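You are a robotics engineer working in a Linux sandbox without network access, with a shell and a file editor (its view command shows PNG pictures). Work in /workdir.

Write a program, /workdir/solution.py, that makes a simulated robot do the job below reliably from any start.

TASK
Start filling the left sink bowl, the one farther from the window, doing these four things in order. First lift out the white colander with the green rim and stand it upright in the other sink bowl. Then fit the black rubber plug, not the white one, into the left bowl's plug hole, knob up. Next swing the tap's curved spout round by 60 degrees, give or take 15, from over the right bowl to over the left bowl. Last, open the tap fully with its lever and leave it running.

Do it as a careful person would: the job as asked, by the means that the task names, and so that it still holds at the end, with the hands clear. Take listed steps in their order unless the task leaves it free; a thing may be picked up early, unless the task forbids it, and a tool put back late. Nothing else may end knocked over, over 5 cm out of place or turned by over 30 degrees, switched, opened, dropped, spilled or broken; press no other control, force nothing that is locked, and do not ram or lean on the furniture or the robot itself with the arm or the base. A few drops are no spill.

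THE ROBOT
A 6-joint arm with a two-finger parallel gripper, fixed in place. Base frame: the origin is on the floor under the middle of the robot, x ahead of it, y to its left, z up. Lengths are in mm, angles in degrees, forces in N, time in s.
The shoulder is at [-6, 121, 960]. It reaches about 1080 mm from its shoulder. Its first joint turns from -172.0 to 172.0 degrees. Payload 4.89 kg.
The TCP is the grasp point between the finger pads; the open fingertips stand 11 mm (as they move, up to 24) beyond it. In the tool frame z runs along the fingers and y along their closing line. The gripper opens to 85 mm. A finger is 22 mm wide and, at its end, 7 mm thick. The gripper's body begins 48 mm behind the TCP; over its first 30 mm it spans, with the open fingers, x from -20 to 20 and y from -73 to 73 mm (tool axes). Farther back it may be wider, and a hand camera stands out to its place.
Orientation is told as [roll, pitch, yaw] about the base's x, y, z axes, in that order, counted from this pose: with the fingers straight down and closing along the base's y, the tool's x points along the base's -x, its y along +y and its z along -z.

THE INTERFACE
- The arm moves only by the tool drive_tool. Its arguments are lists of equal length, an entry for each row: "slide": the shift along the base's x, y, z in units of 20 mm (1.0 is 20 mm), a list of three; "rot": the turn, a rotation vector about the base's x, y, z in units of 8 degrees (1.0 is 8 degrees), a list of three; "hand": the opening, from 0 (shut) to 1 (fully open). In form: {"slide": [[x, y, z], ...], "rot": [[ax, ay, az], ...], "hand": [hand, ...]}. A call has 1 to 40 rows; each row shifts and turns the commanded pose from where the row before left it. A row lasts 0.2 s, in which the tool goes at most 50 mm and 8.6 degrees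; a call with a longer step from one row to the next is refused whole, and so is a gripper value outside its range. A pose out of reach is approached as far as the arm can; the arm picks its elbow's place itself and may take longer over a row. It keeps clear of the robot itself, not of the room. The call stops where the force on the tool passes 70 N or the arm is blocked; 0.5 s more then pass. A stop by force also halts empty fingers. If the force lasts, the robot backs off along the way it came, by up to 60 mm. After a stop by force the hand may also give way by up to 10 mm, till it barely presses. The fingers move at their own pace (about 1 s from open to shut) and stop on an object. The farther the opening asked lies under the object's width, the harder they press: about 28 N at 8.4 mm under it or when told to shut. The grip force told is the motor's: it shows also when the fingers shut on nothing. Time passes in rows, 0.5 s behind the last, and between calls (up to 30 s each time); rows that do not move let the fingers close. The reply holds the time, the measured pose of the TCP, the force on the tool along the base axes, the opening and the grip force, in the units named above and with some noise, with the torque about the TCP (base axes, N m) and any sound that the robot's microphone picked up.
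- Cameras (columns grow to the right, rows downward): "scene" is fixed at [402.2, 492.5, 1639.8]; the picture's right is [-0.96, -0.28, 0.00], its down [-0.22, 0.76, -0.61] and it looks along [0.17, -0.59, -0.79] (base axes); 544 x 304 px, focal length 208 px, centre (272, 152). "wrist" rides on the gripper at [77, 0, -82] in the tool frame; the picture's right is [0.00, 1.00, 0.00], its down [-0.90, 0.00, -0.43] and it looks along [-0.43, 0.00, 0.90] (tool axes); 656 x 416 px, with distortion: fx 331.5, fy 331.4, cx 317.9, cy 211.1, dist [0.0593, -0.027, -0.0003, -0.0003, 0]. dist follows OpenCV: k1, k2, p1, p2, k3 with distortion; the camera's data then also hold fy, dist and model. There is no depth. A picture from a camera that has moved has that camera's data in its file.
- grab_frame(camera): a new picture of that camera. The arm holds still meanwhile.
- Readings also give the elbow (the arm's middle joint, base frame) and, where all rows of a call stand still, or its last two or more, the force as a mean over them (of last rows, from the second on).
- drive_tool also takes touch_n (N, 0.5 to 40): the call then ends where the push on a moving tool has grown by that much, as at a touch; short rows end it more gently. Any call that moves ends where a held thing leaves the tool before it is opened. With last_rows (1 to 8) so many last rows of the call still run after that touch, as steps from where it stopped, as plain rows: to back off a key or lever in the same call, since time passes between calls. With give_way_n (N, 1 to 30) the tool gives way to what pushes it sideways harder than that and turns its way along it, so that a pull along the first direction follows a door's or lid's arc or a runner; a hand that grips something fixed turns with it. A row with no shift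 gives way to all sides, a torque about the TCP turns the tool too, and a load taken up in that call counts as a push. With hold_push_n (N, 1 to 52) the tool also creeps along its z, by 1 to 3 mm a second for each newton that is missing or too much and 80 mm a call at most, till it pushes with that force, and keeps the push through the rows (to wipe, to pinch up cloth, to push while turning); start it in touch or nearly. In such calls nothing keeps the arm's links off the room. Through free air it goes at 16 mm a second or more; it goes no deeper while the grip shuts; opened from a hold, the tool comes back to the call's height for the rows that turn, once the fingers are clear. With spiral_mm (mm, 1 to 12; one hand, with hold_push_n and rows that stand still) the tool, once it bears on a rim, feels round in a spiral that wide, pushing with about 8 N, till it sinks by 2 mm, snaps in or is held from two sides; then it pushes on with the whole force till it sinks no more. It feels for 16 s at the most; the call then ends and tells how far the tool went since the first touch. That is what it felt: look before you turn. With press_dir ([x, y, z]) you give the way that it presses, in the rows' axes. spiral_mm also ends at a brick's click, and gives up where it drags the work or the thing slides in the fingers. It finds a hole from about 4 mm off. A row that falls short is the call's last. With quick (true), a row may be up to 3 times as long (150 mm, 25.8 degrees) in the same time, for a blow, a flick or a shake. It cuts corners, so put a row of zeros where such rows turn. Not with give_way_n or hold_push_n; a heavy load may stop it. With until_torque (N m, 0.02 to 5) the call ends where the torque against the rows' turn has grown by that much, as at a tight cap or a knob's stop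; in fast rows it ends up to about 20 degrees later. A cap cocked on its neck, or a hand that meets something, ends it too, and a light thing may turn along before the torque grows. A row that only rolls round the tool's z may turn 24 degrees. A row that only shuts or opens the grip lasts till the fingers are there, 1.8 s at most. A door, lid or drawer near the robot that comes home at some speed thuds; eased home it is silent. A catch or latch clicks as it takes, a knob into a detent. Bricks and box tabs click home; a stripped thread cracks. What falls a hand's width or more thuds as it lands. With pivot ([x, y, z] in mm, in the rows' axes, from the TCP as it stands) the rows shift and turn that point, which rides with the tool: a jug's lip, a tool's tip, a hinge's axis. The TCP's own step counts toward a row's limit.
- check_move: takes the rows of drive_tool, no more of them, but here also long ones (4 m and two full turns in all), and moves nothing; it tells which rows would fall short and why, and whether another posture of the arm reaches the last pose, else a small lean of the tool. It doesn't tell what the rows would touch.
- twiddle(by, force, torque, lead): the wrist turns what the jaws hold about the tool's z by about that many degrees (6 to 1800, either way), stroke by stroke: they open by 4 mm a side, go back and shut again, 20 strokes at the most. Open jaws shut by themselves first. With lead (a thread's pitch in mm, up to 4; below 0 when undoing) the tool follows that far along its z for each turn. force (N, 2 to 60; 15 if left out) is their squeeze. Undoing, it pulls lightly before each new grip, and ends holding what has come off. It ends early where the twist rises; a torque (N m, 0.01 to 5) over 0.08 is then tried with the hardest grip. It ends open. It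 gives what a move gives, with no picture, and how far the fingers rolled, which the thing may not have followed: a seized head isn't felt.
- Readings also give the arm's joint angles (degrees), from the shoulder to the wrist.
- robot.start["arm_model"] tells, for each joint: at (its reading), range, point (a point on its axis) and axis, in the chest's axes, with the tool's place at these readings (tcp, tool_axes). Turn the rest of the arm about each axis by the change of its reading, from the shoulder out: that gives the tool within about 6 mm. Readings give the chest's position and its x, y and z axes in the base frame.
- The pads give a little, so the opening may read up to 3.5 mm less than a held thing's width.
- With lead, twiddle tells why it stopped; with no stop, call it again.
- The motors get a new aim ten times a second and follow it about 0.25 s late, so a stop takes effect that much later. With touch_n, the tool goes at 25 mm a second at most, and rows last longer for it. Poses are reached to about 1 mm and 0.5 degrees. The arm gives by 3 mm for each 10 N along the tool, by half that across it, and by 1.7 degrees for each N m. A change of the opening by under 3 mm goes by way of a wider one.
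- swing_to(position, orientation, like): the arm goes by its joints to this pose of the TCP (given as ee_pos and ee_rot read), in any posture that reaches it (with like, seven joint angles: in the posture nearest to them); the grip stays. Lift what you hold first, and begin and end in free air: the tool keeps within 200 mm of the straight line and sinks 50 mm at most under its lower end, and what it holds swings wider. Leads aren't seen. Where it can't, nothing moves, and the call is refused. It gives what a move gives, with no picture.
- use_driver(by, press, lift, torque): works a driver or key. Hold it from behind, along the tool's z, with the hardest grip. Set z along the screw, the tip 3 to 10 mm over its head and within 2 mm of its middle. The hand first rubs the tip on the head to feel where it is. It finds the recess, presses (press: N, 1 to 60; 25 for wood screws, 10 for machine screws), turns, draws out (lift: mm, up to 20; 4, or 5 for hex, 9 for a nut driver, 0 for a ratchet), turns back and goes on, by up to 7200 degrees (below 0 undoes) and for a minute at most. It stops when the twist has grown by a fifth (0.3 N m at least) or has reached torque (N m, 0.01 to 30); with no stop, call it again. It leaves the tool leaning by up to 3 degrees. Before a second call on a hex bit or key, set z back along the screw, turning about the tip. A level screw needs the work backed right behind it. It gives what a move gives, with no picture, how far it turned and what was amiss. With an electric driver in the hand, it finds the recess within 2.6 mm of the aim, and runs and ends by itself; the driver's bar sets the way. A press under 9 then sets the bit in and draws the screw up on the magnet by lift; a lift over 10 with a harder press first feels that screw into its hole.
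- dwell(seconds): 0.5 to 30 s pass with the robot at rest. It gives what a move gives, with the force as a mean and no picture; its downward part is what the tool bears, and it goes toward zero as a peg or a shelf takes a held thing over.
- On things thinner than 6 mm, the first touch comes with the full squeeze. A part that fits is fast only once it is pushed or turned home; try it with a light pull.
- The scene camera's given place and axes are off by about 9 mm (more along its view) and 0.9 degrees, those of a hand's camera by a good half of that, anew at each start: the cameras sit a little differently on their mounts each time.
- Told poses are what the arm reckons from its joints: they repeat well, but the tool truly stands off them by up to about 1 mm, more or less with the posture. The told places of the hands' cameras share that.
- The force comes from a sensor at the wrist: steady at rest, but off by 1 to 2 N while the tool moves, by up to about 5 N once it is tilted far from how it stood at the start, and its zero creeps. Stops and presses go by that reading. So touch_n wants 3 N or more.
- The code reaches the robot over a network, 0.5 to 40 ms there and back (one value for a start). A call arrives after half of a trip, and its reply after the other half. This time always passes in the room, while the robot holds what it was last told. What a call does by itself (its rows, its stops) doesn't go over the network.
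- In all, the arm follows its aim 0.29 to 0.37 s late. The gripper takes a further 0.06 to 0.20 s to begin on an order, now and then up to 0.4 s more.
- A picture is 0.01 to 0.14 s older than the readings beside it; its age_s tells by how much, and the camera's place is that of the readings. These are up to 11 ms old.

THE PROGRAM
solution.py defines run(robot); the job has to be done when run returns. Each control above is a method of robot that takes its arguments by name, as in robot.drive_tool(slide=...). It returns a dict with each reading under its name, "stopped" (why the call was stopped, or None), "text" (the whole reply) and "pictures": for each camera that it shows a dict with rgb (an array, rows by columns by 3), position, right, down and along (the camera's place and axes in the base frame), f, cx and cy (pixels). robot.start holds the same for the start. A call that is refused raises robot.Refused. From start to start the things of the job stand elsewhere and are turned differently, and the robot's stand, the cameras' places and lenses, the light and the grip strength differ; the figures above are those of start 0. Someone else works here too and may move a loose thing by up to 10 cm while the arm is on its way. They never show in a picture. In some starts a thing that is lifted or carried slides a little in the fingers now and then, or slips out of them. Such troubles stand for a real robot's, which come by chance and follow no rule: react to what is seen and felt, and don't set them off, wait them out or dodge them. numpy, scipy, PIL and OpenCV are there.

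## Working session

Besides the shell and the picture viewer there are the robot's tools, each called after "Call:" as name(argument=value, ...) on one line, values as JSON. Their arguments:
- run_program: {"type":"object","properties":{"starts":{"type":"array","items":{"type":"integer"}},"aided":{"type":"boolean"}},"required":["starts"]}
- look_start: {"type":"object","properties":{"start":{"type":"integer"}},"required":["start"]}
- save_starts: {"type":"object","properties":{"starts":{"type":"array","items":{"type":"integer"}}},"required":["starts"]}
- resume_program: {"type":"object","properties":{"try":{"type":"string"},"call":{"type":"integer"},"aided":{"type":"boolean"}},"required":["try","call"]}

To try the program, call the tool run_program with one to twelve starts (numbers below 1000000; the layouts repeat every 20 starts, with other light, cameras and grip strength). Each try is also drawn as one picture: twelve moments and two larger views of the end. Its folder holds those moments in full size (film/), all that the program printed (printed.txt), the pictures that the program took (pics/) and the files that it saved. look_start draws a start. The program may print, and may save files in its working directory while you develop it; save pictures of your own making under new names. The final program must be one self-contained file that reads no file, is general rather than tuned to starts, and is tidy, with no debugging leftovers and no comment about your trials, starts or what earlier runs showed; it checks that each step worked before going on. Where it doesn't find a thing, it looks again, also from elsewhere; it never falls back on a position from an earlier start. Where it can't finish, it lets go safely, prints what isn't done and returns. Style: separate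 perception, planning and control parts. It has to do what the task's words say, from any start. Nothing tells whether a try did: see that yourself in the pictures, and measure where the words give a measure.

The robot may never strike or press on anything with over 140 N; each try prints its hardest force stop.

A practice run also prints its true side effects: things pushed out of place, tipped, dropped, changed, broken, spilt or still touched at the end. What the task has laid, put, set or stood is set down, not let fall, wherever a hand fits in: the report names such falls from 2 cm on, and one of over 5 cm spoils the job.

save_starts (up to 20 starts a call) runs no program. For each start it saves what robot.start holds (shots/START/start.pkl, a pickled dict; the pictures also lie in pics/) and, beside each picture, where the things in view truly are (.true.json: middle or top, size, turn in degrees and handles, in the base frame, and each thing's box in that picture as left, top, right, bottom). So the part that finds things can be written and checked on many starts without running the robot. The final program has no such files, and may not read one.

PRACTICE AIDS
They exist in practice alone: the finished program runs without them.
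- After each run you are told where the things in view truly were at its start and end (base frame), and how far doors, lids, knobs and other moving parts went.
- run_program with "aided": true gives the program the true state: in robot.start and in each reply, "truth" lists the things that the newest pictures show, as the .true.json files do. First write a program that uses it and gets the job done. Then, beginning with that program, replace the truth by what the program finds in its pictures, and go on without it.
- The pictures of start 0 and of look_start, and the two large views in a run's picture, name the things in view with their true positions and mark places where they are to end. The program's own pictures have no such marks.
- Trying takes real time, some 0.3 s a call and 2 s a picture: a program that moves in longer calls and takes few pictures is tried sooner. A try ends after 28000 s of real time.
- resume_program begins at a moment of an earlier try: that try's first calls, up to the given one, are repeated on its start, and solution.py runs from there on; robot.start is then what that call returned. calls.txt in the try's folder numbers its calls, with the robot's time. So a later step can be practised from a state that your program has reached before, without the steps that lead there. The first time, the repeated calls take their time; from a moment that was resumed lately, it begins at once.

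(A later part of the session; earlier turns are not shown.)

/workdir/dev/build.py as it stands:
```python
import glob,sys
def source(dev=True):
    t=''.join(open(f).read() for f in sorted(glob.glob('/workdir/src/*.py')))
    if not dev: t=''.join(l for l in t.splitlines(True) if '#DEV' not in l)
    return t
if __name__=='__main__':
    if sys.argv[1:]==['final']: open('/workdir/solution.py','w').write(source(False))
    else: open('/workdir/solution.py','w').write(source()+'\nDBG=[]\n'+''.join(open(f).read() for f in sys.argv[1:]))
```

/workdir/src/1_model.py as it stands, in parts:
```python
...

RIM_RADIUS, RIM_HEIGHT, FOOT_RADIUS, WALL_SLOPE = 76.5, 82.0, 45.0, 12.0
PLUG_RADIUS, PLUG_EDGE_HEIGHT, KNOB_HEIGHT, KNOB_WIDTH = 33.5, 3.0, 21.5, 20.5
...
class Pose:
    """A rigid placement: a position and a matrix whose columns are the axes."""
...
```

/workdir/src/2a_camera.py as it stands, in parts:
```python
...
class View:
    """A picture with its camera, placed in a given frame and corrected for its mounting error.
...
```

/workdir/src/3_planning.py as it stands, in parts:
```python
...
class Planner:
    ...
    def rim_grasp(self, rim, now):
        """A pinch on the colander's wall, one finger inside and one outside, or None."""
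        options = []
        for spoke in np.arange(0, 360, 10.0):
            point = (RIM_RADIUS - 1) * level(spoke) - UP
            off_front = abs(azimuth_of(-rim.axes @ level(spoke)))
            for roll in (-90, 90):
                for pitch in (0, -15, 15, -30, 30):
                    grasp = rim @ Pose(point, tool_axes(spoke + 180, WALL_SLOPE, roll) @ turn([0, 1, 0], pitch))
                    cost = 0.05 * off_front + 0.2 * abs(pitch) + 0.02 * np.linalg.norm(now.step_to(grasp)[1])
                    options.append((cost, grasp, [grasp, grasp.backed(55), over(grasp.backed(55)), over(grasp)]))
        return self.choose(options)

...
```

```bash
cd /workdir && cat src/4_control.py
```

```text
# ======================================================================================
# Control
# ======================================================================================

FULL_OPENING = 85.0


class Setback(Exception):
    """An attempt went wrong; the step may be tried again."""


class Unfinished(Exception):
    """A step cannot be done."""


class Arm:
    """Moves the tool and takes pictures, with poses in `frame`."""

    def __init__(self, robot):
        self.robot, self.reading = robot, robot.start
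        self.frame, self.mount = Pose(), Pose()
        self.opening = FULL_OPENING
        self.aim = self.measured()

    def measured(self):
        axes = Rotation.from_euler("xyz", self.reading["ee_rot"], degrees=True).as_matrix() @ FINGERS_DOWN
        return Pose(self.reading["ee_pos"], axes)

    @property
    def pose(self):
        return self.frame.inverse() @ self.measured()

    @property
    def width(self):
        return self.reading["grip_width"]

    def view(self, camera="wrist", reply=None):
        reply = reply or self.robot.grab_frame(camera=camera)
        if camera == "wrist":
            return View(reply["pictures"][camera], self.width, self.frame, self.mount)
        return View(reply["pictures"][camera], None, self.frame)

    def follow(self, poses, **options):
        """Run one row for each pose; tells whether the robot stopped on the way."""
        for first in range(0, len(poses), 40):
            aims = [self.aim] + [self.frame @ pose for pose in poses[first:first + 40]]
            steps = [a.step_to(b) for a, b in zip(aims, aims[1:])]
            self.reading = self.robot.drive_tool(slide=[(shift / 20).tolist() for shift, _ in steps],
                                                 rot=[(spin / 8).tolist() for _, spin in steps],
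                                                 hand=[self.opening / FULL_OPENING] * len(steps), **options)
            shift, spin = self.measured().step_to(aims[-1])
            if self.reading["stopped"] or np.linalg.norm(shift) > 8 or np.linalg.norm(spin) > 3:
                self.aim = self.measured()
                return True
            self.aim = aims[-1]
        return False

    def path(self, goals, stride, turn_stride=8.0):
        poses = [self.frame.inverse() @ self.aim]
        for goal in goals:
            poses += poses[-1].line_to(goal, stride, turn_stride)
        return poses[1:]

    def move(self, *goals, stride=40.0):
        """Go through free air by way of the goals, and come to rest at the last."""
        if self.follow(self.path(goals, stride) + [goals[-1]]):
            raise Setback("a move ended early: %s" % (self.reading["stopped"] or "out of reach"))

    def settle(self, goal):
        """Go to a pose nearby and take out what the arm is left off it."""
        self.move(goal, stride=15.0)
        self.aim = self.measured()
        self.move(goal)

    def travel(self, goal):
        """Go to a pose by way of the free air over the sink."""
        self.move(over(self.pose), over(goal), goal)

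    def feel(self, goal, force, stride=4.0):
        """Go slowly toward a pose; tells whether something was touched."""
        return self.follow(self.path([goal], stride), touch_n=force)

    def grip(self, opening):
        """Bring the fingers to an opening, or shut them on what is between; gives the width reached."""
        self.opening = opening
        self.follow([self.frame.inverse() @ self.aim] * 3)
        return self.width


class Job:
    """The four steps, each looked over afterwards and tried again if it has not worked."""

    def __init__(self, robot):
        self.robot, self.arm = robot, Arm(robot)
        self.planner = None
        self.colander_hint = None
        self.drain = None

    def persist(self, attempt, tries):
        """Call `attempt` till it gets through without a setback."""
        for _ in range(tries):
            try:
                return attempt()
            except (Setback, self.robot.Refused) as setback:
                reason = str(setback)
                print("Setback:", reason)
                self.let_go()
        raise Unfinished(reason)

    def let_go(self):
        """Set down whatever is held, open the fingers and draw the hand back."""
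        arm = self.arm
        if arm.opening == 0 and arm.width > 1.2:
            arm.feel(arm.pose.at_height(BOWL_FLOOR_Z + 20), 4.0, stride=5.0)
        if arm.opening < RIM_OPENING and arm.width > 1.2:
            arm.grip(min(arm.width + 30, FULL_OPENING))
        arm.feel(arm.pose.backed(50), 20.0, stride=5.0)

    # ---- Getting its bearings ----

    def find_sink(self):
        """Rough pose of the sink, from the first pictures or else from a look round."""
        arm = self.arm
        views = [arm.view(camera, self.robot.start) for camera in ("scene", "wrist")]
        bearing = azimuth_of(arm.pose.position)
        for next_bearing in sorted(range(-120, 121, 40), key=lambda b: abs(b - bearing)) + [None]:
            colander = spot_colander(views)
            frame = None if colander is None else search_sink(views, colander)
            if frame is not None:
                frame = frame @ refine_sink([view.placed(frame, Pose()) for view in views], (8.0, 4.0))[0]
                self.colander_hint = frame.inverse().apply(colander)
                return frame
            if next_bearing is not None:
                arm.move(*(Pose(450 * level(b) + 1290 * UP, tool_axes(b, 15))
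                           for b in np.linspace(bearing, next_bearing, 8)))
                bearing = next_bearing
                views = [arm.view("scene"), arm.view()]
        raise Unfinished("no sink with a colander in it is to be seen")

    def views_from(self, poses):
        views = []
        for pose in poses:
            self.arm.move(pose)
            views.append(self.arm.view())
        return views

    def survey(self):
        """Find the sink, calibrate the hand camera on the counter, and see where the spout is."""
        arm = self.arm
        arm.frame = self.find_sink()
        arm.move(Pose((min(arm.pose.position[0], -420), *arm.pose.position[1:]), arm.pose.axes))
        arm.move(arm.pose.at_height(1130))
        views = self.views_from(COUNTER_LOOKS)
        mount = calibrate_mount(views)
        if mount is None:
            views += self.views_from(SPARE_COUNTER_LOOKS)
            mount = calibrate_mount([view.placed(arm.frame, Pose()) for view in views])
        if mount is None:
            raise Unfinished("the hand camera's pictures of the counter do not agree")
        correction, fit = refine_sink([view.placed(arm.frame, mount) for view in views], (8.0, 4.0, 2.0))
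        print('sink fit', round(fit, 2), correction.position.round(1))  #DEV
        if fit < 0.2:
            raise Unfinished("the sink's edges are not where they first seemed")
        arm.frame, arm.mount = arm.frame @ correction, mount
        print('FRAME', arm.frame.position.round(1), azimuth_of(arm.frame.axes[:, 0]).round(2))  #DEV
        self.planner = Planner(Kinematics(self.robot.start), arm.frame, self.find_spout())

    def find_spout(self):
        self.arm.opening = FULL_OPENING
        self.withdraw()
        for looks in (SPOUT_LOOKS, SPARE_SPOUT_LOOKS):
            nearest_first = sorted(looks, key=lambda look: np.linalg.norm(self.arm.pose.step_to(look)[0]))
            azimuth = spout_azimuth(self.views_from(nearest_first))
            if azimuth is not None:
                return azimuth
        raise Unfinished("the spout is not to be seen")

    def withdraw(self):
        """Bring the hand up and to the sink's front, well away from the tap."""
        pose = over(self.arm.pose)
        self.arm.move(pose, pose.shifted((min(0, -310 - pose.position[0]), 0, 0)))

    def look_at(self, point, height, roll=0.0):
        pose = self.planner.look_at(np.array(point, float), height, roll)
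        if pose is None:
            raise Setback("there is no room to look from")
        self.arm.travel(pose)
        return self.arm.view()

    # ---- Step 1: the colander ----

    def find_colander(self):
        """Pose of the rim from two sides, looking first where it was last seen."""
        places = [self.colander_hint] + [(*bowl.centre, 840) for bowl in (LEFT_BOWL, RIGHT_BOWL)]
        for place in places + [(-450, 200, 950), (-450, -100, 950)]:
            first = self.look_at(place, 1060)
            rim = fit_rim([first])
            if rim is not None:
                rim = fit_rim([first, self.look_at(rim.position, max(1020, rim.position[2] + 150), -60)])
            if rim is not None:
                self.colander_hint = rim.position
                return rim
        raise Unfinished("the colander is not to be seen")

    def pick_colander(self, rim):
        """Take the colander by its wall; gives the rim's pose in the tool frame."""
        arm = self.arm
        grasp = self.planner.rim_grasp(rim, arm.pose)
        if grasp is None:
            raise Setback("the hand has no room at the colander's rim")
        arm.opening = RIM_OPENING
        arm.travel(grasp.backed(55))
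        seen = fit_rim([arm.view()], rim, (30, 30, 3, 2, 2))
        if seen is None or np.linalg.norm(seen.position - rim.position) > 7:
            raise Setback("the colander is no longer where it was")
        if arm.feel(grasp, 6.0, stride=5.0):
            raise Setback("the fingers met something on the way to the rim")
        if not 1.2 < arm.grip(0) < 12:
            raise Setback("the fingers did not close on the colander's wall")
        return arm.pose.inverse() @ rim

    def held_colander(self, held):
        """Look how the colander now hangs in the fingers."""
        arm = self.arm
        rim = fit_rim([arm.view()], arm.pose @ held, (8, 8, 8, 8, 8)) if arm.width > 1.2 else None
        if rim is None:
            raise Setback("the colander has left the fingers")
        self.colander_hint = rim.at_height(BOWL_FLOOR_Z + RIM_HEIGHT).position
        return arm.pose.inverse() @ rim

    def plan_stand(self, held):
        stand = self.planner.colander_stand(held, self.arm.pose)
        if stand is None:
            raise Setback("held like this, the colander does not go into the right bowl")
        return stand

    def try_colander(self):
        arm = self.arm
        held = self.pick_colander(self.find_colander())
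        arm.move(arm.pose.shifted(20 * UP), stride=8.0)
        held = self.held_colander(held)
        stand = self.plan_stand(held)
        height = COUNTER_Z + 35 + max(colander_hang(pose, held) for pose in (arm.pose, stand))
        arm.move(arm.pose.at_height(height), stride=20.0)
        held = self.held_colander(held)
        stand = self.plan_stand(held)
        height = COUNTER_Z + 35 + max(colander_hang(pose, held) for pose in (arm.pose, stand))
        arm.move(arm.pose.at_height(height), stand.at_height(height), stride=25.0)
        for above in (110, 25):
            held = self.held_colander(held)
            stand = self.plan_stand(held)
            arm.move(stand.shifted(above * UP), stride=15.0)
        held = self.held_colander(held)
        stand = self.plan_stand(held)
        arm.move(stand.shifted(14 * UP), stride=6.0)
        if not arm.feel(stand.shifted(-14 * UP), 3.5, stride=1.5):
            raise Setback("the colander did not meet the bowl's floor")
        print('stand at', (arm.pose.position - stand.position).round(1))  #DEV
        arm.grip(RIM_OPENING)
        arm.move(arm.pose.backed(55), stride=15.0)
        self.check_colander()

    def check_colander(self):
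        rim = self.find_colander()
        if not (rim.tilt < 8 and abs(rim.position[2] - BOWL_FLOOR_Z - RIM_HEIGHT) < 8
                and RIGHT_BOWL.inset(rim.position) > RIM_RADIUS):
            raise Setback("the colander does not stand upright in the right bowl")

    def move_colander(self):
        self.persist(self.try_colander, 8)

    # ---- Step 2: the plug ----

    def locate_drain(self):
        for height, roll in ((900, 0), (960, -30), (860, 25)):
            self.drain = find_drain(self.look_at(DRAIN, height, roll))
            if self.drain is not None:
                return
        raise Unfinished("the left plug hole is not to be seen")

    def find_plug(self, in_bowl_first):
        """Pose of the black plug, on the counter or in a bowl."""
        counter = [((-520, y, COUNTER_Z), 1110, (COUNTER_FRONT, -600), (-250, 750), 0.6) for y in (200, -150, 480)]
        bowls = [((bowl.centre[0] + x, bowl.centre[1], BOWL_FLOOR_Z), 1020, np.subtract(bowl.centre, bowl.half),
                  np.add(bowl.centre, bowl.half), 0.2) for bowl in (LEFT_BOWL, RIGHT_BOWL) for x in (20, -90)]
        for place, height, low, high, darker in bowls + counter if in_bowl_first else counter + bowls:
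            plug = spot_plug(self.look_at(place, height), low, high, place[2], darker)
            if plug is not None:
                return plug
        raise Unfinished("the black plug is not to be seen")

    def pick_plug(self, plug):
        """Take the plug by its knob; gives its pose in the tool frame."""
        arm = self.arm
        arm.opening = KNOB_OPENING
        for go, above, moved in ((arm.travel, 70, 8.0), (arm.settle, 25, 3.0)):
            grasp = self.planner.knob_grasp(plug, self.drain)
            if grasp is None:
                raise Setback("the hand has no room at the plug's knob")
            go(grasp.shifted(above * UP))
            seen = fit_plug([arm.view()], plug, (10, 10, 0.5, 0.3, 0.3))
            if seen is None or np.linalg.norm(seen.position - plug.position) > moved:
                raise Setback("the plug is no longer where it was")
            grasp, plug = grasp.shifted((seen.position - plug.position) * (1, 1, 0)), Pose([*seen.position[:2], plug.position[2]], plug.axes)
        if arm.feel(grasp, 6.0, stride=3.0) and np.linalg.norm(arm.pose.position - grasp.position) > 4:
            raise Setback("the fingers met something on the way to the knob")
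        if abs(arm.grip(0) - KNOB_WIDTH) > 4:
            raise Setback("the fingers did not close on the knob")
        held = arm.pose.inverse() @ plug
        return Pose(held.position * (1, 0, 1), turn([0, 1, 0], azimuth_of(held.axes[[2, 0], 2])))

    def held_plug(self, held):
        """Look how the plug now sits in the fingers."""
        arm = self.arm
        if arm.width < 8:
            raise Setback("the plug has left the fingers")
        seen = fit_plug([arm.view()], arm.pose @ held, (3, 1, 3, 1, 4), reach=9.0)
        if seen: print('  held', (arm.pose.inverse() @ seen).position.round(1), 'change', [v.round(1) for v in held.step_to(arm.pose.inverse() @ seen)])  #DEV
        return held if seen is None else arm.pose.inverse() @ seen

    def plan_seat(self, held):
        seat = self.planner.plug_seat(held, self.arm.pose, self.drain)
        if seat is None:
            raise Setback("held like this, the plug does not reach its hole")
        return seat

    def try_plug(self):
        arm = self.arm
        held = self.pick_plug(self.find_plug(False))
        arm.move(arm.pose.shifted(42 * UP), stride=10.0)
        self.held_plug(held)
        seat = self.plan_seat(held)
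        arm.move(seat.at_height(arm.pose.position[2]), stride=25.0)
        self.held_plug(held)
        arm.move(seat.shifted(25 * UP), stride=20.0)
        self.held_plug(held)
        arm.settle(seat.shifted(14 * UP))
        arm.feel(seat.shifted(-10 * UP), 10.0, stride=1.5)
        print('seat at', (arm.pose.position - seat.position).round(1))  #DEV
        arm.view()
        arm.grip(KNOB_OPENING)
        arm.move(arm.pose.shifted(60 * UP), stride=15.0)
        views = [arm.view(), self.look_at(self.drain, 880, -40)]
        fit_plug(views, Pose(self.drain + PLUG_EDGE_HEIGHT * UP), (5, 5, 4, 4, 4))

    def fit_plug(self):
        self.locate_drain()
        self.persist(self.try_plug, 8)

    # ---- Step 3: the spout ----

    def try_spout(self, goal):
        arm = self.arm
        start = self.planner.spout = self.find_spout()
        if abs(start - goal) > 6:
            arm.opening = SPOUT_OPENING
            arm.move(spout_grasp(start).backed(110), spout_grasp(start).backed(50), stride=25.0)
            if arm.feel(spout_grasp(start), 8.0, stride=5.0):
                raise Setback("the fingers met something on the way to the spout")
            if abs(arm.grip(2 * SPOUT_RADIUS - 7) - 2 * SPOUT_RADIUS) > 4:
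                raise Setback("the fingers did not close on the spout")
            arm.follow([spout_grasp(a) for a in np.linspace(start, goal, 39)], touch_n=25.0)
            arm.grip(SPOUT_OPENING)
            arm.move(arm.pose.backed(90), stride=20.0)
            self.planner.spout = self.find_spout()
        if abs(self.planner.spout - goal) > 6 or LEFT_BOWL.inset(spout_line(self.planner.spout)[-1]) < 20:
            raise Setback("the spout has not come round over the left bowl")

    def swing_spout(self):
        goal = self.planner.spout - SPOUT_SWING
        self.persist(lambda: self.try_spout(goal), 3)

    # ---- Step 4: the lever ----

    def try_lever(self, force):
        arm = self.arm
        start = under_lever(0, gap=9)
        self.withdraw()
        arm.opening = 0
        arm.move(Pose((-300, -120, 1120), start.axes), start.backed(150), start.backed(45), stride=30.0)
        if arm.feel(start, 8.0, stride=5.0):
            raise Setback("the fingers met something on the way under the lever")
        angles = np.append(np.arange(-4, 18, 1.5), np.arange(18, LEVER_TRAVEL + 14, 1.0))
        at_stop = arm.follow([under_lever(a) for a in angles], touch_n=force)
        felt = min(angles, key=lambda a: np.linalg.norm(under_lever(a).position - arm.pose.position))
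        print('lever felt', felt, at_stop)  #DEV
        below = arm.pose @ Pose((12, 0, 0))
        arm.move(below, below.backed(70), stride=10.0)
        arm.opening = FULL_OPENING
        seen = lever_angle(self.views_from(LEVER_LOOKS))
        if not at_stop or felt < LEVER_TRAVEL - 8 or (seen is not None and seen < LEVER_TRAVEL - 3):
            raise Setback("the lever is not up at its stop")

    def open_tap(self):
        forces = iter((14.0, 20.0, 28.0))
        self.persist(lambda: self.try_lever(next(forces)), 3)
        self.withdraw()
        if not any(water_runs(self.views_from([look])[0], self.planner.spout) for look in WATER_LOOKS):
            raise Unfinished("the lever is up, but no water is to be seen")


def run(robot):
    job = Job(robot)
    DBG.append(job)  #DEV
    steps = [("find the sink", job.survey),
             ("stand the colander in the right bowl", job.move_colander),
             ("fit the black plug", job.fit_plug),
             ("swing the spout over the left bowl", job.swing_spout),
             ("open the tap", job.open_tap)]
    for index, (name, step) in enumerate(steps):
        try:
            step()
        except (Unfinished, Setback, robot.Refused) as reason:
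            print("Stopped: %s. Not done: %s." % (reason, "; ".join(left for left, _ in steps[index:])))
            job.let_go()
            return
        print("Done:", name)
```

```bash
cd /workdir && cat dev/t_old.py dev/S.py dev/tr.py; cat shots/0/pics/*scene.true.json | head -60
```

```text
from S import *
import pickle
m=np.load('dev/m3.npy');M=Pose(m[:3],Rotation.from_rotvec(m[3:],degrees=True).as_matrix());F=Pose([921,206,0])
def L(r): 
    P=[p for p in pickle.load(open(f'runs/{r}/pics.pkl','rb')) if p['cam']=='wrist'];return P,[View(p,p['grip'],F,M) for p in P]
P,V=L('003_start0')
for ids in ([9],[10],[11],[9,11],[0,10]): fit_rim([V[i] for i in ids])
for i in (0,12,13,14):
    p=spot_plug(V[i],(-609,-600),(-250,750),900,.6); fit_plug([V[i]],p,(10,10,.5,.3,.3))
fit_plug([V[i] for i in (12,13,14)],p,(10,10,10,5,5))
P,V=L('004_start0')
for i in range(6):
    t=[t for t in P[i]['truth'] if t['name']=='colander'][0];c=F.inverse().apply(t['centre'])+[0,0,40];print(c,t['tilt']);fit_rim([V[i]],Pose(c+[4,3,5]),(8,8,8,8,8))
for i in (6,7,8,16): find_drain(V[i])
for i in range(9,17):
    t=[t for t in P[i]['truth'] if t['name']=='sink plug'][0];c=F.inverse().apply(t['centre'])-[0,0,10];print(c,t['tilt']);fit_plug([V[i]],Pose(c+[2,0,1]),(3,1,3,1,4),9)
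for i in (17,18,21,22,27): spout_azimuth([V[i]])
for i in (22,23,26,27): lever_angle([V[i]])
for i in (22,27): water_runs(V[i],158.4)
import sys; sys.path.insert(0,'/workdir/dev')
from build import source
open('/workdir/dev/_all.py','w').write(source()+'\nDBG=[]\n')
from _all import *
np.set_printoptions(suppress=True,precision=2,linewidth=200)
import json,pickle,numpy as np
def things(s):
    T=[]
    for c in('scene','wrist'):
        for t in json.load(open(f'/workdir/shots/{s}/pics/000_{c}.true.json'))['things']:
            t=dict(t);t.pop('box',0)
            if t not in T:T.append(t)
    return T
def truth(s):
    T={}
    for t in things(s): T.setdefault(t['name'],t)
    return T
def start(s): return pickle.load(open(f'/workdir/shots/{s}/start.pkl','rb'))
def frame(s):
    T=truth(s%20); a=np.radians(T['right sink bowl']['yaw']+90)
    R=np.array([[np.cos(a),-np.sin(a),0],[np.sin(a),np.cos(a),0],[0,0,1]])
    o=np.array(T['tap spout']['pivot']);o[2]=0
    return o,R
if __name__=='__main__':
  for s in range(20):
    o,R=frame(s)
    print(s,'base in sink frame',(R.T@-o).round(),round(np.degrees(np.arctan2(R[1,0],R[0,0]))))
    for t in things(s):
        if 'centre' in t and 'tap' not in t['name']: print('   ',t['name'],(R.T@(t['centre']-o)).round(),t['size'])
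{"time_s": 0.0, "things": [{"name": "colander", "centre": [724.0, 350.0, 797.0], "size": [161.0, 157.0, 85.0], "yaw": -90.0, "tilt": 0, "foot_top_z": [755.0, 840.0], "box": [180, 213, 226, 261]}, {"name": "right sink bowl", "top": [737.0, 54.0, 755.0], "size": [180.0, 320.0], "yaw": -90.0}, {"name": "sink plug", "centre": [365.0, 303.0, 913.0], "size": [68.0, 66.0, 27.0], "yaw": -128.0, "tilt": 0, "foot_top_z": [900.0, 927.0], "handles": [[365.0, 303.0, 922.0]], "box": [294, 234, 315, 257]}, {"name": "left plug hole", "top": [767.0, 363.0, 749.0], "size": [72.0, 72.0], "yaw": -90.0}, {"name": "tap spout", "centre": [859.0, 158.0, 1091.0], "handles": [[821.0, 130.0, 1133.0]], "moves": "turns", "axis": [0.0, 0.0, 1.0], "pivot": [921.0, 206.0, 985.0], "now": 62.0, "shut_open": [0.0, 62.0], "box": [150, 128, 207, 173]}, {"name": "tap lever", "centre": [898.0, 185.0, 994.0], "handles": [[910.0, 115.0, 981.0]], "moves": "turns", "axis": [-0.95, -0.11, -0.28], "pivot": [897.0, 199.0, 989.0], "now": -0.0, "shut_open": [0.0, 28.0], "box": [161, 150, 181, 174]}]}
```

```bash
cd /workdir && sed -i 's/^RIM_RADIUS, RIM_HEIGHT, FOOT_RADIUS, WALL_SLOPE = 76.5/RIM_RADIUS, RIM_HEIGHT, FOOT_RADIUS, WALL_SLOPE = 78.0/' src/1_model.py && sed -i 's/point = (RIM_RADIUS - 1) \* level(spoke) - UP/point = (RIM_RADIUS - 2.5) * level(spoke) - UP/' src/3_planning.py && PYTHONPATH=dev python3 dev/t_old.py 2>&1 | head -60; python3 dev/build.py dev/wrap.py
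```

```text
Traceback (most recent call last):
  File "/workdir/dev/t_old.py", line 1, in <module>
    from S import *
  File "/workdir/dev/S.py", line 4, in <module>
    from _all import *
  File "/workdir/dev/_all.py", line 8, in <module>
    import cv2
ModuleNotFoundError: No module named 'cv2'
```

```bash
cd /workdir && echo $PYTHONPATH; python3 dev/t_old.py 2>&1 | head -60
```

```text
  rim [-199.1  142.1  840.7] 0.6 1.0
  rim [-198.6  143.   838.5] 1.2 1.0
  rim [-201.5  142.6  843.5] 0.8 1.0
  rim [-199.4  142.5  839.9] 0.7 1.0
  rim [-198.8  142.4  837.4] 1.4 0.99
  spot plug [-554.2   97.9  903. ] 0.99 [1.23]
  plug [-554.9   96.9  902.9] 0.0 1.0 [115]
  spot plug [-555.1   98.3  903. ] 0.99 [1.26]
  plug [-555.6   97.   903.8] 0.2 1.0 [116]
  spot plug [-554.6   97.6  903. ] 0.93 [1.13]
  plug [-557.3   96.8  904.2] 0.6 0.99 [108]
  spot plug [-554.7   97.7  903. ] 0.99 [1.26]
  plug [-555.    96.7  903.3] 0.1 1.0 [120]
  plug [-555.5   96.8  902.8] 3.4 0.99 [116, 110, 120]
[-197.  144.  837.] 0
  rim [-198.9  144.3  838.5] 0.9 1.0
[-196.  144.  838.] 1
  rim [-197.4  144.6  837.8] 2.8 1.0
[-198.  143.  863.] 2
  rim [-199.2  144.   865. ] 4.5 1.0
[-214.  143. 1009.] 2
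  rim [-214.1  143.4 1008. ] 2.2 1.0
[-190. -152.  848.] 2
  rim [-190.4 -151.1  848.9] 4.1 1.0
[-191. -153.  837.] 0
  rim [-194.3 -151.5  841.6] 0.8 1.0
  drain [-154.   156.6  749. ] 0.94
  drain [-153.7  156.8  749. ] 0.92
  drain [-154.1  156.9  749. ] 0.95
  drain [-132.6  155.6  749. ] 0.19
[-556.   97.  903.] 0
  plug [-556.6   96.9  904.7] 1.9 1.0 [120]
[-556.   97.  903.] 0
  plug [-556.2   96.8  903.4] 2.2 0.98 [64]
[-556.   97.  904.] 0
  plug [-556.2   96.9  902.4] 0.6 1.0 [53]
[-556.   97.  953.] 0
  plug [-556.1   97.   951.6] 1.5 1.0 [53]
[-153.  156.  954.] 0
  plug [-151.2  156.8  952.6] 5.5 0.84 [51]
[-154.  158.  778.] 0
  plug [-154.   157.5  777. ] 2.3 0.91 [47]
[-154.  158.  753.] 0
  plug [-153.8  157.6  748.7] 1.6 0.75 [55]
[-154.  158.  752.] 0
  plug [-157.   156.9  754.5] 9.6 0.48 [120]
  angle 217.6 0.27 next 0.1
  angle 217.7 0.15 next 0.13
  angle 158.1 0.23 next 0.12
  angle 216.1 0.08 next 0.06
  angle 152.5 0.09 next 0.07
  angle 0.2 0.6 next 0.45
  angle -2.2 0.51 next 0.45
  angle 28.5 0.42 next 0.24
  angle 27.4 0.33 next 0.29
  water 47 0.03
  water 42 0.99
```

Call:
run_program(starts=[0,1], aided=true)

```text
start 0: the program ran to its end; ended at 125 s after 86 calls; force stops 0; side effects: none; picture: runs/007_start0/film.png
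truly, at the start (base frame, mm): colander middle [724.0, 350.0, 797.0], turned -90.0 degrees; right sink bowl top [737.0, 54.0, 755.0], turned -90.0 degrees; sink plug middle [365.0, 303.0, 913.0], turned -128.0 degrees; left plug hole top [767.0, 363.0, 749.0], turned -90.0 degrees; tap spout middle [859.0, 158.0, 1091.0], turned to 62.0 degrees (shut 0.0, open 62.0); tap lever middle [898.0, 185.0, 994.0], turned to -0.0 degrees (shut 0.0, open 28.0)
truly, at the end (base frame, mm): colander middle [723.0, 57.0, 797.0], turned -79.0 degrees; right sink bowl top [737.0, 54.0, 755.0], turned -90.0 degrees; sink plug middle [365.0, 303.0, 913.0], turned -128.0 degrees; left plug hole top [767.0, 363.0, 749.0], turned -90.0 degrees; tap spout middle [859.0, 158.0, 1091.0], turned to 62.0 degrees (shut 0.0, open 62.0); tap lever middle [898.0, 185.0, 994.0], turned to -0.0 degrees (shut 0.0, open 28.0); sink plug middle [410.0, -36.0, 913.0], turned -90.0 degrees
truly, parts that move: tap spout turns from 0 (shut) to 62 (open) degrees: 62 at the start, 62 to 62 on the way, 62 at the end; tap lever turns from 0 (shut) to 28 (open) degrees: -0 at the start, -0 to -0 on the way, -0 at the end
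t0 plug [-553, 94, 913] t0 
  chosen 0.0
    > t104 n7  [-518.1, 203.7, 1109.2] F [-0.3, -0.7, 0.3] w 42.2 el 91.0 nder [-195, -151, 797] t0 plug [-553, 94, 913] t0 
    # pic 28 ['find_plug', 'look_at'] nder [-195, -151, 797] t0 plug [-553, 94, 913] t0
  spot plug [-548.9  100.9  903. ] 0.56 [0.88]
  chosen 3.0
    > t106 n7  [-551.6, 99.5, 1005.7] F [-0.7, 0.9, 0.3] w 42.2 el 124.5 nder [-195, -151, 797] t0 plug [-553, 94, 913] t0 
    # pic 29 ['try_plug', 'pick_plug'] nder [-195, -151, 797] t0 plug [-553, 94, 913] t0
  plug [-552.9   93.2  904.5] 0.5 1.0 [120]
Setback: the plug is no longer where it was
    > t109 n10 {'touch_n': 20.0} [-558.8, 95.3, 1054.4] F [0.0, -0.1, -0.3] w 42.2 el 119.6 nder [-195, -151, 797] t0 plug [-553, 94, 913] t0 
  chosen 0.0
    > t111 n7  [-518.7, 204.9, 1109.7] F [-0.4, -0.2, 0.7] w 42.2 el 90.8 nder [-195, -151, 797] t0 plug [-553, 94, 913] t0 
    # pic 30 ['find_plug', 'look_at'] nder [-195, -151, 797] t0 plug [-553, 94, 913] t0
  spot plug [-548.9  100.8  903. ] 0.56 [0.88]
  chosen 3.0
    > t113 n7  [-551.2, 100.0, 1006.4] F [-0.1, 0.3, -0.1] w 42.2 el 124.3 nder [-195, -151, 797] t0 plug [-553, 94, 913] t0 
    # pic 31 ['try_plug', 'pick_plug'] nder [-195, -151, 797] t0 plug [-553, 94, 913] t0
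  plug [-552.8   93.1  904.5] 0.5 0.99 [120]
Setback: the plug is no longer where it was
    > t116 n11 {'touch_n': 20.0} [-558.3, 95.9, 1055.3] F [-0.1, -0.3, -0.5] w 42.2 el 119.4 nder [-195, -151, 797] t0 plug [-553, 94, 913] t0 
  chosen 0.0
    > t118 n7  [-518.8, 204.8, 1109.5] F [-0.6, -0.8, 0.6] w 42.2 el 90.9 nder [-195, -151, 797] t0 plug [-553, 94, 913] t0 
    # pic 32 ['find_plug', 'look_at'] nder [-195, -151, 797] t0 plug [-553, 94, 913] t0
  spot plug [-549.3  101.   903. ] 0.56 [0.87]
  chosen 3.0
    > t120 n7  [-552.4, 101.0, 1006.0] F [-0.7, -0.4, 0.2] w 42.2 el 124.4 nder [-195, -151, 797] t0 plug [-553, 94, 913] t0 
    # pic 33 ['try_plug', 'pick_plug'] nder [-195, -151, 797] t0 plug [-553, 94, 913] t0
  plug [-553.    93.1  904.4] 0.4 0.98 [120]
Setback: the plug is no longer where it was
    > t123 n10 {'touch_n': 20.0} [-559.3, 97.1, 1055.2] F [-0.9, -0.1, 0.1] w 42.2 el 119.5 nder [-195, -151, 797] t0 plug [-553, 94, 913] t0 
Stopped: the plug is no longer where it was. Not done: fit the black plug; swing the spout over the left bowl; open the tap.
    > t126 n10 {'touch_n': 20.0} [-566.3, 92.7, 1103.5] F [-0.8, -0.4, -0.6] w 42.2 el 114.0 nder [-195, -151, 797] t0 plug [-553, 94, 913] t0 
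cpu 4

start 1: the program ran to its end; ended at 5 s after 3 calls; force stops 0; side effects: none; picture: runs/007_start1/film.png
truly, at the start (base frame, mm): colander middle [264.0, 901.0, 797.0], turned -45.0 degrees; right sink bowl top [482.0, 701.0, 755.0], turned -45.0 degrees; sink plug middle [-17.0, 769.0, 913.0], turned -136.0 degrees; left plug hole top [285.0, 940.0, 749.0], turned -45.0 degrees; tap spout middle [495.0, 861.0, 1091.0], turned to 62.0 degrees (shut 0.0, open 62.0); tap lever middle [504.0, 907.0, 994.0], turned to -0.0 degrees (shut 0.0, open 28.0)
truly, at the end (base frame, mm): colander middle [264.0, 901.0, 797.0], turned -45.0 degrees; right sink bowl top [482.0, 701.0, 755.0], turned -45.0 degrees; sink plug middle [-17.0, 769.0, 913.0], turned -136.0 degrees; left plug hole top [285.0, 940.0, 749.0], turned -45.0 degrees; tap spout middle [495.0, 861.0, 1091.0], turned to 62.0 degrees (shut 0.0, open 62.0); tap lever middle [504.0, 907.0, 994.0], turned to -0.0 degrees (shut 0.0, open 28.0)
truly, parts that move: tap spout turns from 0 (shut) to 62 (open) degrees: 62 at the start, 62 to 62 on the way, 62 at the end; tap lever turns from 0 (shut) to 28 (open) degrees: -0 at the start, -0 to -0 on the way, -0 at the end
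    > t2 n2  [-819.9, 23.3, 1329.2] F [0.0, -0.4, 0.1] w 85.2 el 68.9 nder [-193, 140, 797] t0 plug [-485, 245, 913] t0 
    > t3 n6  [-819.5, 23.5, 1305.8] F [-0.7, -0.4, 0.6] w 85.2 el 73.9 nder [-193, 140, 797] t0 plug [-485, 245, 913] t0 out of reach, approached as far as the arm can: row 1 (row 1: the arm would meet the robot's body; short by 16.0 mm and 0.0 degrees)
Stopped: a move ended early: out of reach. Not done: find the sink; stand the colander in the right bowl; fit the black plug; swing the spout over the left bowl; open the tap.
    > t6 n10 {'touch_n': 20.0} [-819.7, 23.0, 1355.6] F [0.4, 0.0, 0.4] w 85.2 el 62.7 nder [-193, 140, 797] t0 plug [-485, 245, 913] t0 
cpu 1
```

```bash
cd /workdir && head -120 runs/007_start0/printed.txt | cut -c1-200; ls runs/007_start0 runs/007_start0/pics | head -60
```

```text
    > t2 n2  [-631.9, 78.4, 1318.3] F [-0.2, -0.1, 0.2] w 85.1 el 77.0 nder [-184, 148, 797] t0 plug [-544, 109, 913] t0 
    > t4 n6  [-632.2, 78.4, 1129.9] F [-0.8, -0.5, 0.1] w 85.1 el 110.4 nder [-184, 148, 797] t0 plug [-544, 109, 913] t0 
    > t6 n7  [-420.5, 19.9, 1115.1] F [-1.2, 0.3, -0.1] w 85.1 el 106.4 nder [-184, 148, 797] t0 plug [-544, 109, 913] t0 
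    # pic 0 ['survey', 'views_from'] nder [-184, 148, 797] t0 plug [-544, 109, 913] t0
    > t8 n9  [-510.9, 170.6, 1070.7] F [-0.4, -0.1, 0.9] w 85.1 el 104.4 nder [-184, 148, 797] t0 plug [-544, 109, 913] t0 
    # pic 1 ['survey', 'views_from'] nder [-184, 148, 797] t0 plug [-544, 109, 913] t0
    > t11 n9  [-550.4, 210.4, 1020.8] F [-1.0, -0.8, -0.1] w 85.1 el 116.9 nder [-184, 148, 797] t0 plug [-544, 109, 913] t0 
    # pic 2 ['survey', 'views_from'] nder [-184, 148, 797] t0 plug [-544, 109, 913] t0
    > t13 n5  [-490.4, 220.3, 1100.7] F [-0.1, -0.2, 1.1] w 85.1 el 86.6 nder [-184, 148, 797] t0 plug [-544, 109, 913] t0 
    # pic 3 ['survey', 'views_from'] nder [-184, 148, 797] t0 plug [-544, 109, 913] t0
    > t16 n11  [-490.8, 129.9, 1070.2] F [-0.8, 0.5, 0.5] w 85.1 el 109.8 nder [-184, 148, 797] t0 plug [-544, 109, 913] t0 
    # pic 4 ['survey', 'views_from'] nder [-184, 148, 797] t0 plug [-544, 109, 913] t0
mount [ 2.87  4.54 -8.66  0.77  0.21  0.14] 337 [61, 58, 23, 126, 33, 38] 0.09
mount [ 2.87  4.5  -8.71  0.76  0.21  0.13] 363 [69, 67, 28, 134, 33, 37] 0.08
sink fit 0.58 [6.7 1.3 0. ]
FRAME [918.2 208.    0. ] -0.13
    > t17 n3  [-501.2, 115.9, 1070.2] F [-1.0, -0.4, 0.3] w 85.1 el 109.9 nder [-195, 142, 797] t0 plug [-553, 94, 913] t0 
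    > t20 n11  [-310.9, 69.3, 1166.2] F [-2.0, -0.4, -1.0] w 85.1 el 110.0 nder [-195, 142, 797] t0 plug [-553, 94, 913] t0 
    # pic 5 ['find_spout', 'views_from'] nder [-195, 142, 797] t0 plug [-553, 94, 913] t0
    > t22 n5  [-311.4, -90.2, 1165.9] F [-1.7, -1.1, -1.4] w 85.1 el 122.6 nder [-195, 142, 797] t0 plug [-553, 94, 913] t0 
    # pic 6 ['find_spout', 'views_from'] nder [-195, 142, 797] t0 plug [-553, 94, 913] t0
  angle 218.5 0.24 next 0.15
Done: find the sink
  chosen 0.0
    > t25 n11  [-184.8, 140.1, 1060.5] F [-0.8, -0.1, 0.5] w 85.1 el 53.0 nder [-195, 142, 797] t0 plug [-553, 94, 913] t0 
    # pic 7 ['find_colander', 'look_at'] nder [-195, 142, 797] t0 plug [-553, 94, 913] t0
  rim [-195.7  139.7  842.5] 0.4 1.0
  chosen 0.0
    > t28 n11  [-186.5, 132.3, 1020.6] F [-0.3, -0.2, 0.7] w 85.1 el 59.4 nder [-195, 142, 797] t0 plug [-553, 94, 913] t0 
    # pic 8 ['find_colander', 'look_at'] nder [-195, 142, 797] t0 plug [-553, 94, 913] t0
  rim [-196.2  140.3  840.8] 1.7 1.0
  chosen 1.6
    > t31 n12  [-285.6, 123.0, 892.4] F [-1.1, 0.3, 0.4] w 40.7 el 101.6 nder [-195, 142, 797] t0 plug [-553, 94, 913] t0 
    # pic 9 ['try_colander', 'pick_colander'] nder [-195, 142, 797] t0 plug [-553, 94, 913] t0
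  rim [-197.3  141.5  839.5] 0.9 1.0
    > t34 n12 {'touch_n': 6.0} [-272.3, 126.9, 838.4] F [-1.6, -0.6, -0.1] w 40.7 el 101.5 nder [-195, 142, 797] t0 plug [-553, 94, 913] t0 
    > t36 n3  [-272.3, 126.9, 838.7] F [-1.1, -0.8, 0.6] w 5.2 el 101.6 nder [-197, 142, 797] t0 plug [-553, 94, 913] t0 
    > t37 n4  [-274.4, 126.5, 859.2] F [-1.0, -0.1, -1.0] w 5.2 el 101.1 nder [-199, 142, 817] t1 plug [-553, 94, 913] t0 
    # pic 10 ['try_colander', 'held_colander'] nder [-199, 142, 817] t1 plug [-553, 94, 913] t0
  rim [-200.3  141.8  857.4] 2.6 1.0
  chosen 0.3
    > t40 n10  [-276.7, 126.3, 1021.9] F [-1.5, 0.9, -0.9] w 5.2 el 90.5 nder [-202, 142, 980] t1 plug [-553, 94, 913] t0 
    # pic 11 ['try_colander', 'held_colander'] nder [-202, 142, 980] t1 plug [-553, 94, 913] t0
  rim [-202.5  141.6 1020.1] 1.9 1.0
  chosen 0.3
    > t44 n15  [-269.6, -180.2, 1020.7] F [-1.2, 0.2, -0.8] w 5.2 el 105.3 nder [-197, -152, 981] t1 plug [-553, 94, 913] t0 
    # pic 12 ['try_colander', 'held_colander'] nder [-197, -152, 981] t1 plug [-553, 94, 913] t0
  rim [-199.2 -152.6 1021.8] 0.5 1.0
  chosen 0.0
    > t46 n6  [-268.9, -179.6, 946.5] F [-0.7, 0.0, -0.7] w 5.2 el 111.3 nder [-196, -151, 907] t1 plug [-553, 94, 913] t0 
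    # pic 13 ['try_colander', 'held_colander'] nder [-196, -151, 907] t1 plug [-553, 94, 913] t0
  rim [-199.1 -152.3  947.3] 0.6 1.0
  chosen 0.0
    > t48 n7  [-268.4, -179.5, 861.6] F [-1.2, -0.1, -0.3] w 5.2 el 116.6 nder [-196, -151, 822] t1 plug [-553, 94, 913] t0 
    # pic 14 ['try_colander', 'held_colander'] nder [-196, -151, 822] t1 plug [-553, 94, 913] t0
  rim [-198.3 -152.1  863. ] 0.1 1.0
  chosen 0.0
    > t49 n3  [-268.2, -179.3, 850.0] F [-2.4, -0.8, -0.4] w 5.2 el 117.0 nder [-195, -151, 810] t1 plug [-553, 94, 913] t0 
    > t52 n19 {'touch_n': 3.5} [-269.1, -179.6, 837.5] F [-2.3, -0.1, 0.3] w 5.2 el 117.6 nder [-196, -151, 798] t1 plug [-553, 94, 913] t0 stopped in row 12: the force on the tool changed by as much 
stand at [-2.  -0.2  2. ]
    > t54 n3  [-268.1, -179.3, 837.4] F [-1.5, 0.2, -0.1] w 40.0 el 117.5 nder [-195, -151, 797] t0 plug [-553, 94, 913] t0 
    > t55 n5  [-281.2, -184.7, 890.7] F [-0.3, -0.5, -0.5] w 40.0 el 117.3 nder [-195, -151, 797] t0 plug [-553, 94, 913] t0 
  chosen 0.5
    > t59 n15  [-196.8, -151.8, 1059.8] F [-0.8, -1.0, 0.4] w 40.0 el 75.2 nder [-195, -151, 797] t0 plug [-553, 94, 913] t0 
    # pic 15 ['find_colander', 'look_at'] nder [-195, -151, 797] t0 plug [-553, 94, 913] t0
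  rim [-196.4 -152.   842.6] 1.8 1.0
  chosen 3.8
    > t62 n11  [-237.8, -139.3, 1019.9] F [-1.1, -0.2, 0.1] w 40.0 el 96.3 nder [-195, -151, 797] t0 plug [-553, 94, 913] t0 
    # pic 16 ['find_colander', 'look_at'] nder [-195, -151, 797] t0 plug [-553, 94, 913] t0
  rim [-196.5 -150.8  840.3] 1.1 1.0
Done: stand the colander in the right bowl
  chosen 0.0
    > t66 n16  [-136.5, 165.5, 899.3] F [-1.0, 0.2, 0.0] w 40.0 el 54.7 nder [-195, -151, 797] t0 plug [-553, 94, 913] t0 
    # pic 17 ['locate_drain', 'look_at'] nder [-195, -151, 797] t0 plug [-553, 94, 913] t0
  drain [-151.2  154.4  749. ] 0.94
  chosen 0.0
    > t70 n15  [-517.1, 203.8, 1109.7] F [-1.5, -0.2, 0.0] w 40.0 el 90.8 nder [-195, -151, 797] t0 plug [-553, 94, 913] t0 
    # pic 18 ['find_plug', 'look_at'] nder [-195, -151, 797] t0 plug [-553, 94, 913] t0
  spot plug [-549.2  100.9  903. ] 0.56 [0.88]
  chosen 3.0
    > t72 n7  [-550.6, 99.1, 1006.0] F [-0.5, -0.5, 0.9] w 42.2 el 124.4 nder [-195, -151, 797] t0 plug [-553, 94, 913] t0 
    # pic 19 ['try_plug', 'pick_plug'] nder [-195, -151, 797] t0 plug [-553, 94, 913] t0
  plug [-553.    93.2  904.5] 0.5 1.0 [120]
Setback: the plug is no longer where it was
    > t74 n10 {'touch_n': 20.0} [-557.0, 93.7, 1054.5] F [-0.9, -0.5, -0.7] w 42.2 el 119.6 nder [-195, -151, 797] t0 plug [-553, 94, 913] t0 
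  chosen 0.0
    > t76 n7  [-517.3, 203.7, 1109.6] F [-0.6, -0.1, 0.0] w 42.2 el 90.9 nder [-195, -151, 797] t0 plug [-553, 94, 913] t0 
    # pic 20 ['find_plug', 'look_at'] nder [-195, -151, 797] t0 plug [-553, 94, 913] t0
  spot plug [-549.   101.1  903. ] 0.56 [0.87]
  chosen 3.0
    > t78 n7  [-550.7, 99.8, 1005.8] F [-0.8, 0.1, 0.4] w 42.2 el 124.2 nder [-195, -151, 797] t0 plug [-553, 94, 913] t0 
    # pic 21 ['try_plug', 'pick_plug'] nder [-195, -151, 797] t0 plug [-553, 94, 913] t0
  plug [-553.1   92.9  904.4] 0.4 0.98 [120]
Setback: the plug is no longer where it was
    > t81 n10 {'touch_n': 20.0} [-556.5, 94.6, 1054.7] F [-1.1, -1.1, 0.4] w 42.2 el 119.3 nder [-195, -151, 797] t0 plug [-553, 94, 913] t0 
  chosen 0.0
    > t83 n7  [-518.0, 204.1, 1109.1] F [-0.2, -0.7, 0.5] w 42.2 el 90.9 nder [-195, -151, 797] t0 plug [-553, 94, 913] t0 
    # pic 22 ['find_plug', 'look_at'] nder [-195, -151, 797] t0 plug [-553, 94, 913] t0
  spot plug [-549.   101.2  903. ] 0.56 [0.87]
  chosen 3.0
    > t85 n7  [-551.4, 100.3, 1005.6] F [-0.8, 0.1, -0.1] w 42.2 el 124.5 nder [-195, -151, 797] t0 plug [-553, 94, 913] t0 
    # pic 23 ['try_plug', 'pick_plug'] nder [-195, -151, 797] t0 plug [-553, 94, 913] t0
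  plug [-553.    93.2  904.4] 0.5 0.98 [120]
Setback: the plug is no longer where it was
    > t88 n10 {'touch_n': 20.0} [-558.4, 94.8, 1054.7] F [-0.8, -0.1, -1.0] w 42.2 el 119.6 nder [-195, -151, 797] t0 plug [-553, 94, 913] t0 
  chosen 0.0
    > t90 n7  [-518.4, 204.0, 1109.4] F [-1.1, 0.1, 0.5] w 42.2 el 91.0 nder [-195, -151, 797] t0 plug [-553, 94, 913] t0 
    # pic 24 ['find_plug', 'look_at'] nder [-195, -151, 797] t0 plug [-553, 94, 913] t0
  spot plug [-549.   100.9  903. ] 0.56 [0.88]
  chosen 3.0
    > t92 n7  [-552.1, 100.1, 1005.9] F [-0.5, -0.1, 0.2] w 42.2 el 124.5 nder [-195, -151, 797] t0 plug [-553, 94, 913] t0 
    # pic 25 ['try_plug', 'pick_plug'] nder [-195, -151, 797] t0 plug [-553, 94, 913] t0
  plug [-552.9   93.   904.4] 0.4 1.0 [120]
Setback: the plug is no longer where it was
    > t95 n10 {'touch_n': 20.0} [-558.9, 94.9, 1054.7] F [-1.6, -0.7, 0.2] w 42.2 el 119.7 nder [-195, -151, 797] t0 plug [-553, 94, 913] t0 
  chosen 0.0
    > t97 n7  [-517.9, 204.4, 1109.3] F [-1.2, 0.1, -0.1] w 42.2 el 90.9 nder [-195, -151, 797] t0 plug [-553, 94, 913] t0 
    # pic 26 ['find_plug', 'look_at'] nder [-195, -151, 797] t0 plug [-553, 94, 913] t0
  spot plug [-548.8  101.1  903. ] 0.56 [0.87]
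  chosen 3.0
runs/007_start0:
calls.txt
film
film.png
pics
pics.pkl
printed.txt
solution.py

runs/007_start0/pics:
000_scene.json
000_scene.png
000_wrist.json
000_wrist.png
005_wrist.json
005_wrist.png
007_wrist.json
007_wrist.png
009_wrist.json
009_wrist.png
012_wrist.json
012_wrist.png
014_wrist.json
014_wrist.png
018_wrist.json
018_wrist.png
020_wrist.json
020_wrist.png
022_wrist.json
022_wrist.png
025_wrist.json
025_wrist.png
027_wrist.json
027_wrist.png
032_wrist.json
032_wrist.png
035_wrist.json
035_wrist.png
037_wrist.json
037_wrist.png
040_wrist.json
040_wrist.png
042_wrist.json
042_wrist.png
050_wrist.json
050_wrist.png
052_wrist.json
052_wrist.png
055_wrist.json
055_wrist.png
057_wrist.json
057_wrist.png
060_wrist.json
060_wrist.png
063_wrist.json
063_wrist.png
066_wrist.json
066_wrist.png
069_wrist.json
069_wrist.png
```

```bash
cd /workdir && cat > dev/P.py <<'E'
from S import *
import pickle
def load(run):
    P=pickle.load(open(f'/workdir/runs/{run}/pics.pkl','rb'));V=[]
    for p in P:
        p['rgb']=cv2.imdecode(p['png'],1)
        V.append(View(p,p['width'] if p['cam']=='wrist' else None,Pose(*p['frame']),Pose(*p['mount']) if p['cam']=='wrist' else Pose()))
    return P,V
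def sheet(ims,cols=3,scale=1,name='a',labels=None):
    ims=[cv2.resize(np.ascontiguousarray(np.clip(i,0,255).astype(np.uint8)),None,fx=scale,fy=scale,interpolation=cv2.INTER_AREA if scale<1 else cv2.INTER_CUBIC) for i in ims]
    h=max(i.shape[0] for i in ims);w=max(i.shape[1] for i in ims)
    S=np.zeros((h*-(-len(ims)//cols),w*cols,3),np.uint8)
    for k,i in enumerate(ims):
        if i.ndim==2:i=np.dstack([i]*3)
        if labels is not None: cv2.putText(i,str(labels[k]),(3,14),0,.5,(255,0,0),1)
        S[k//cols*h:k//cols*h+i.shape[0],k%cols*w:k%cols*w+i.shape[1]]=i
    cv2.imwrite(f'/workdir/dev/{name}.png',S[...,::-1])
def dots(im,px,c=(255,0,0)):
    for u,v in px:
        if 0<=u<im.shape[1]-1 and 0<=v<im.shape[0]-1: im[int(v+.5),int(u+.5)]=c
    return im
if __name__=='__main__':
    import sys
    P,V=load(sys.argv[1]);ids=[int(a) for a in sys.argv[4:]] or range(len(P))
    sheet([P[i]['rgb'] for i in ids],int(sys.argv[2]),float(sys.argv[3]),labels=list(ids))
E
python3 dev/P.py 007_start0 3 1 0 5 6 9 10 17 18 19 16
```

```text
(no output)
```

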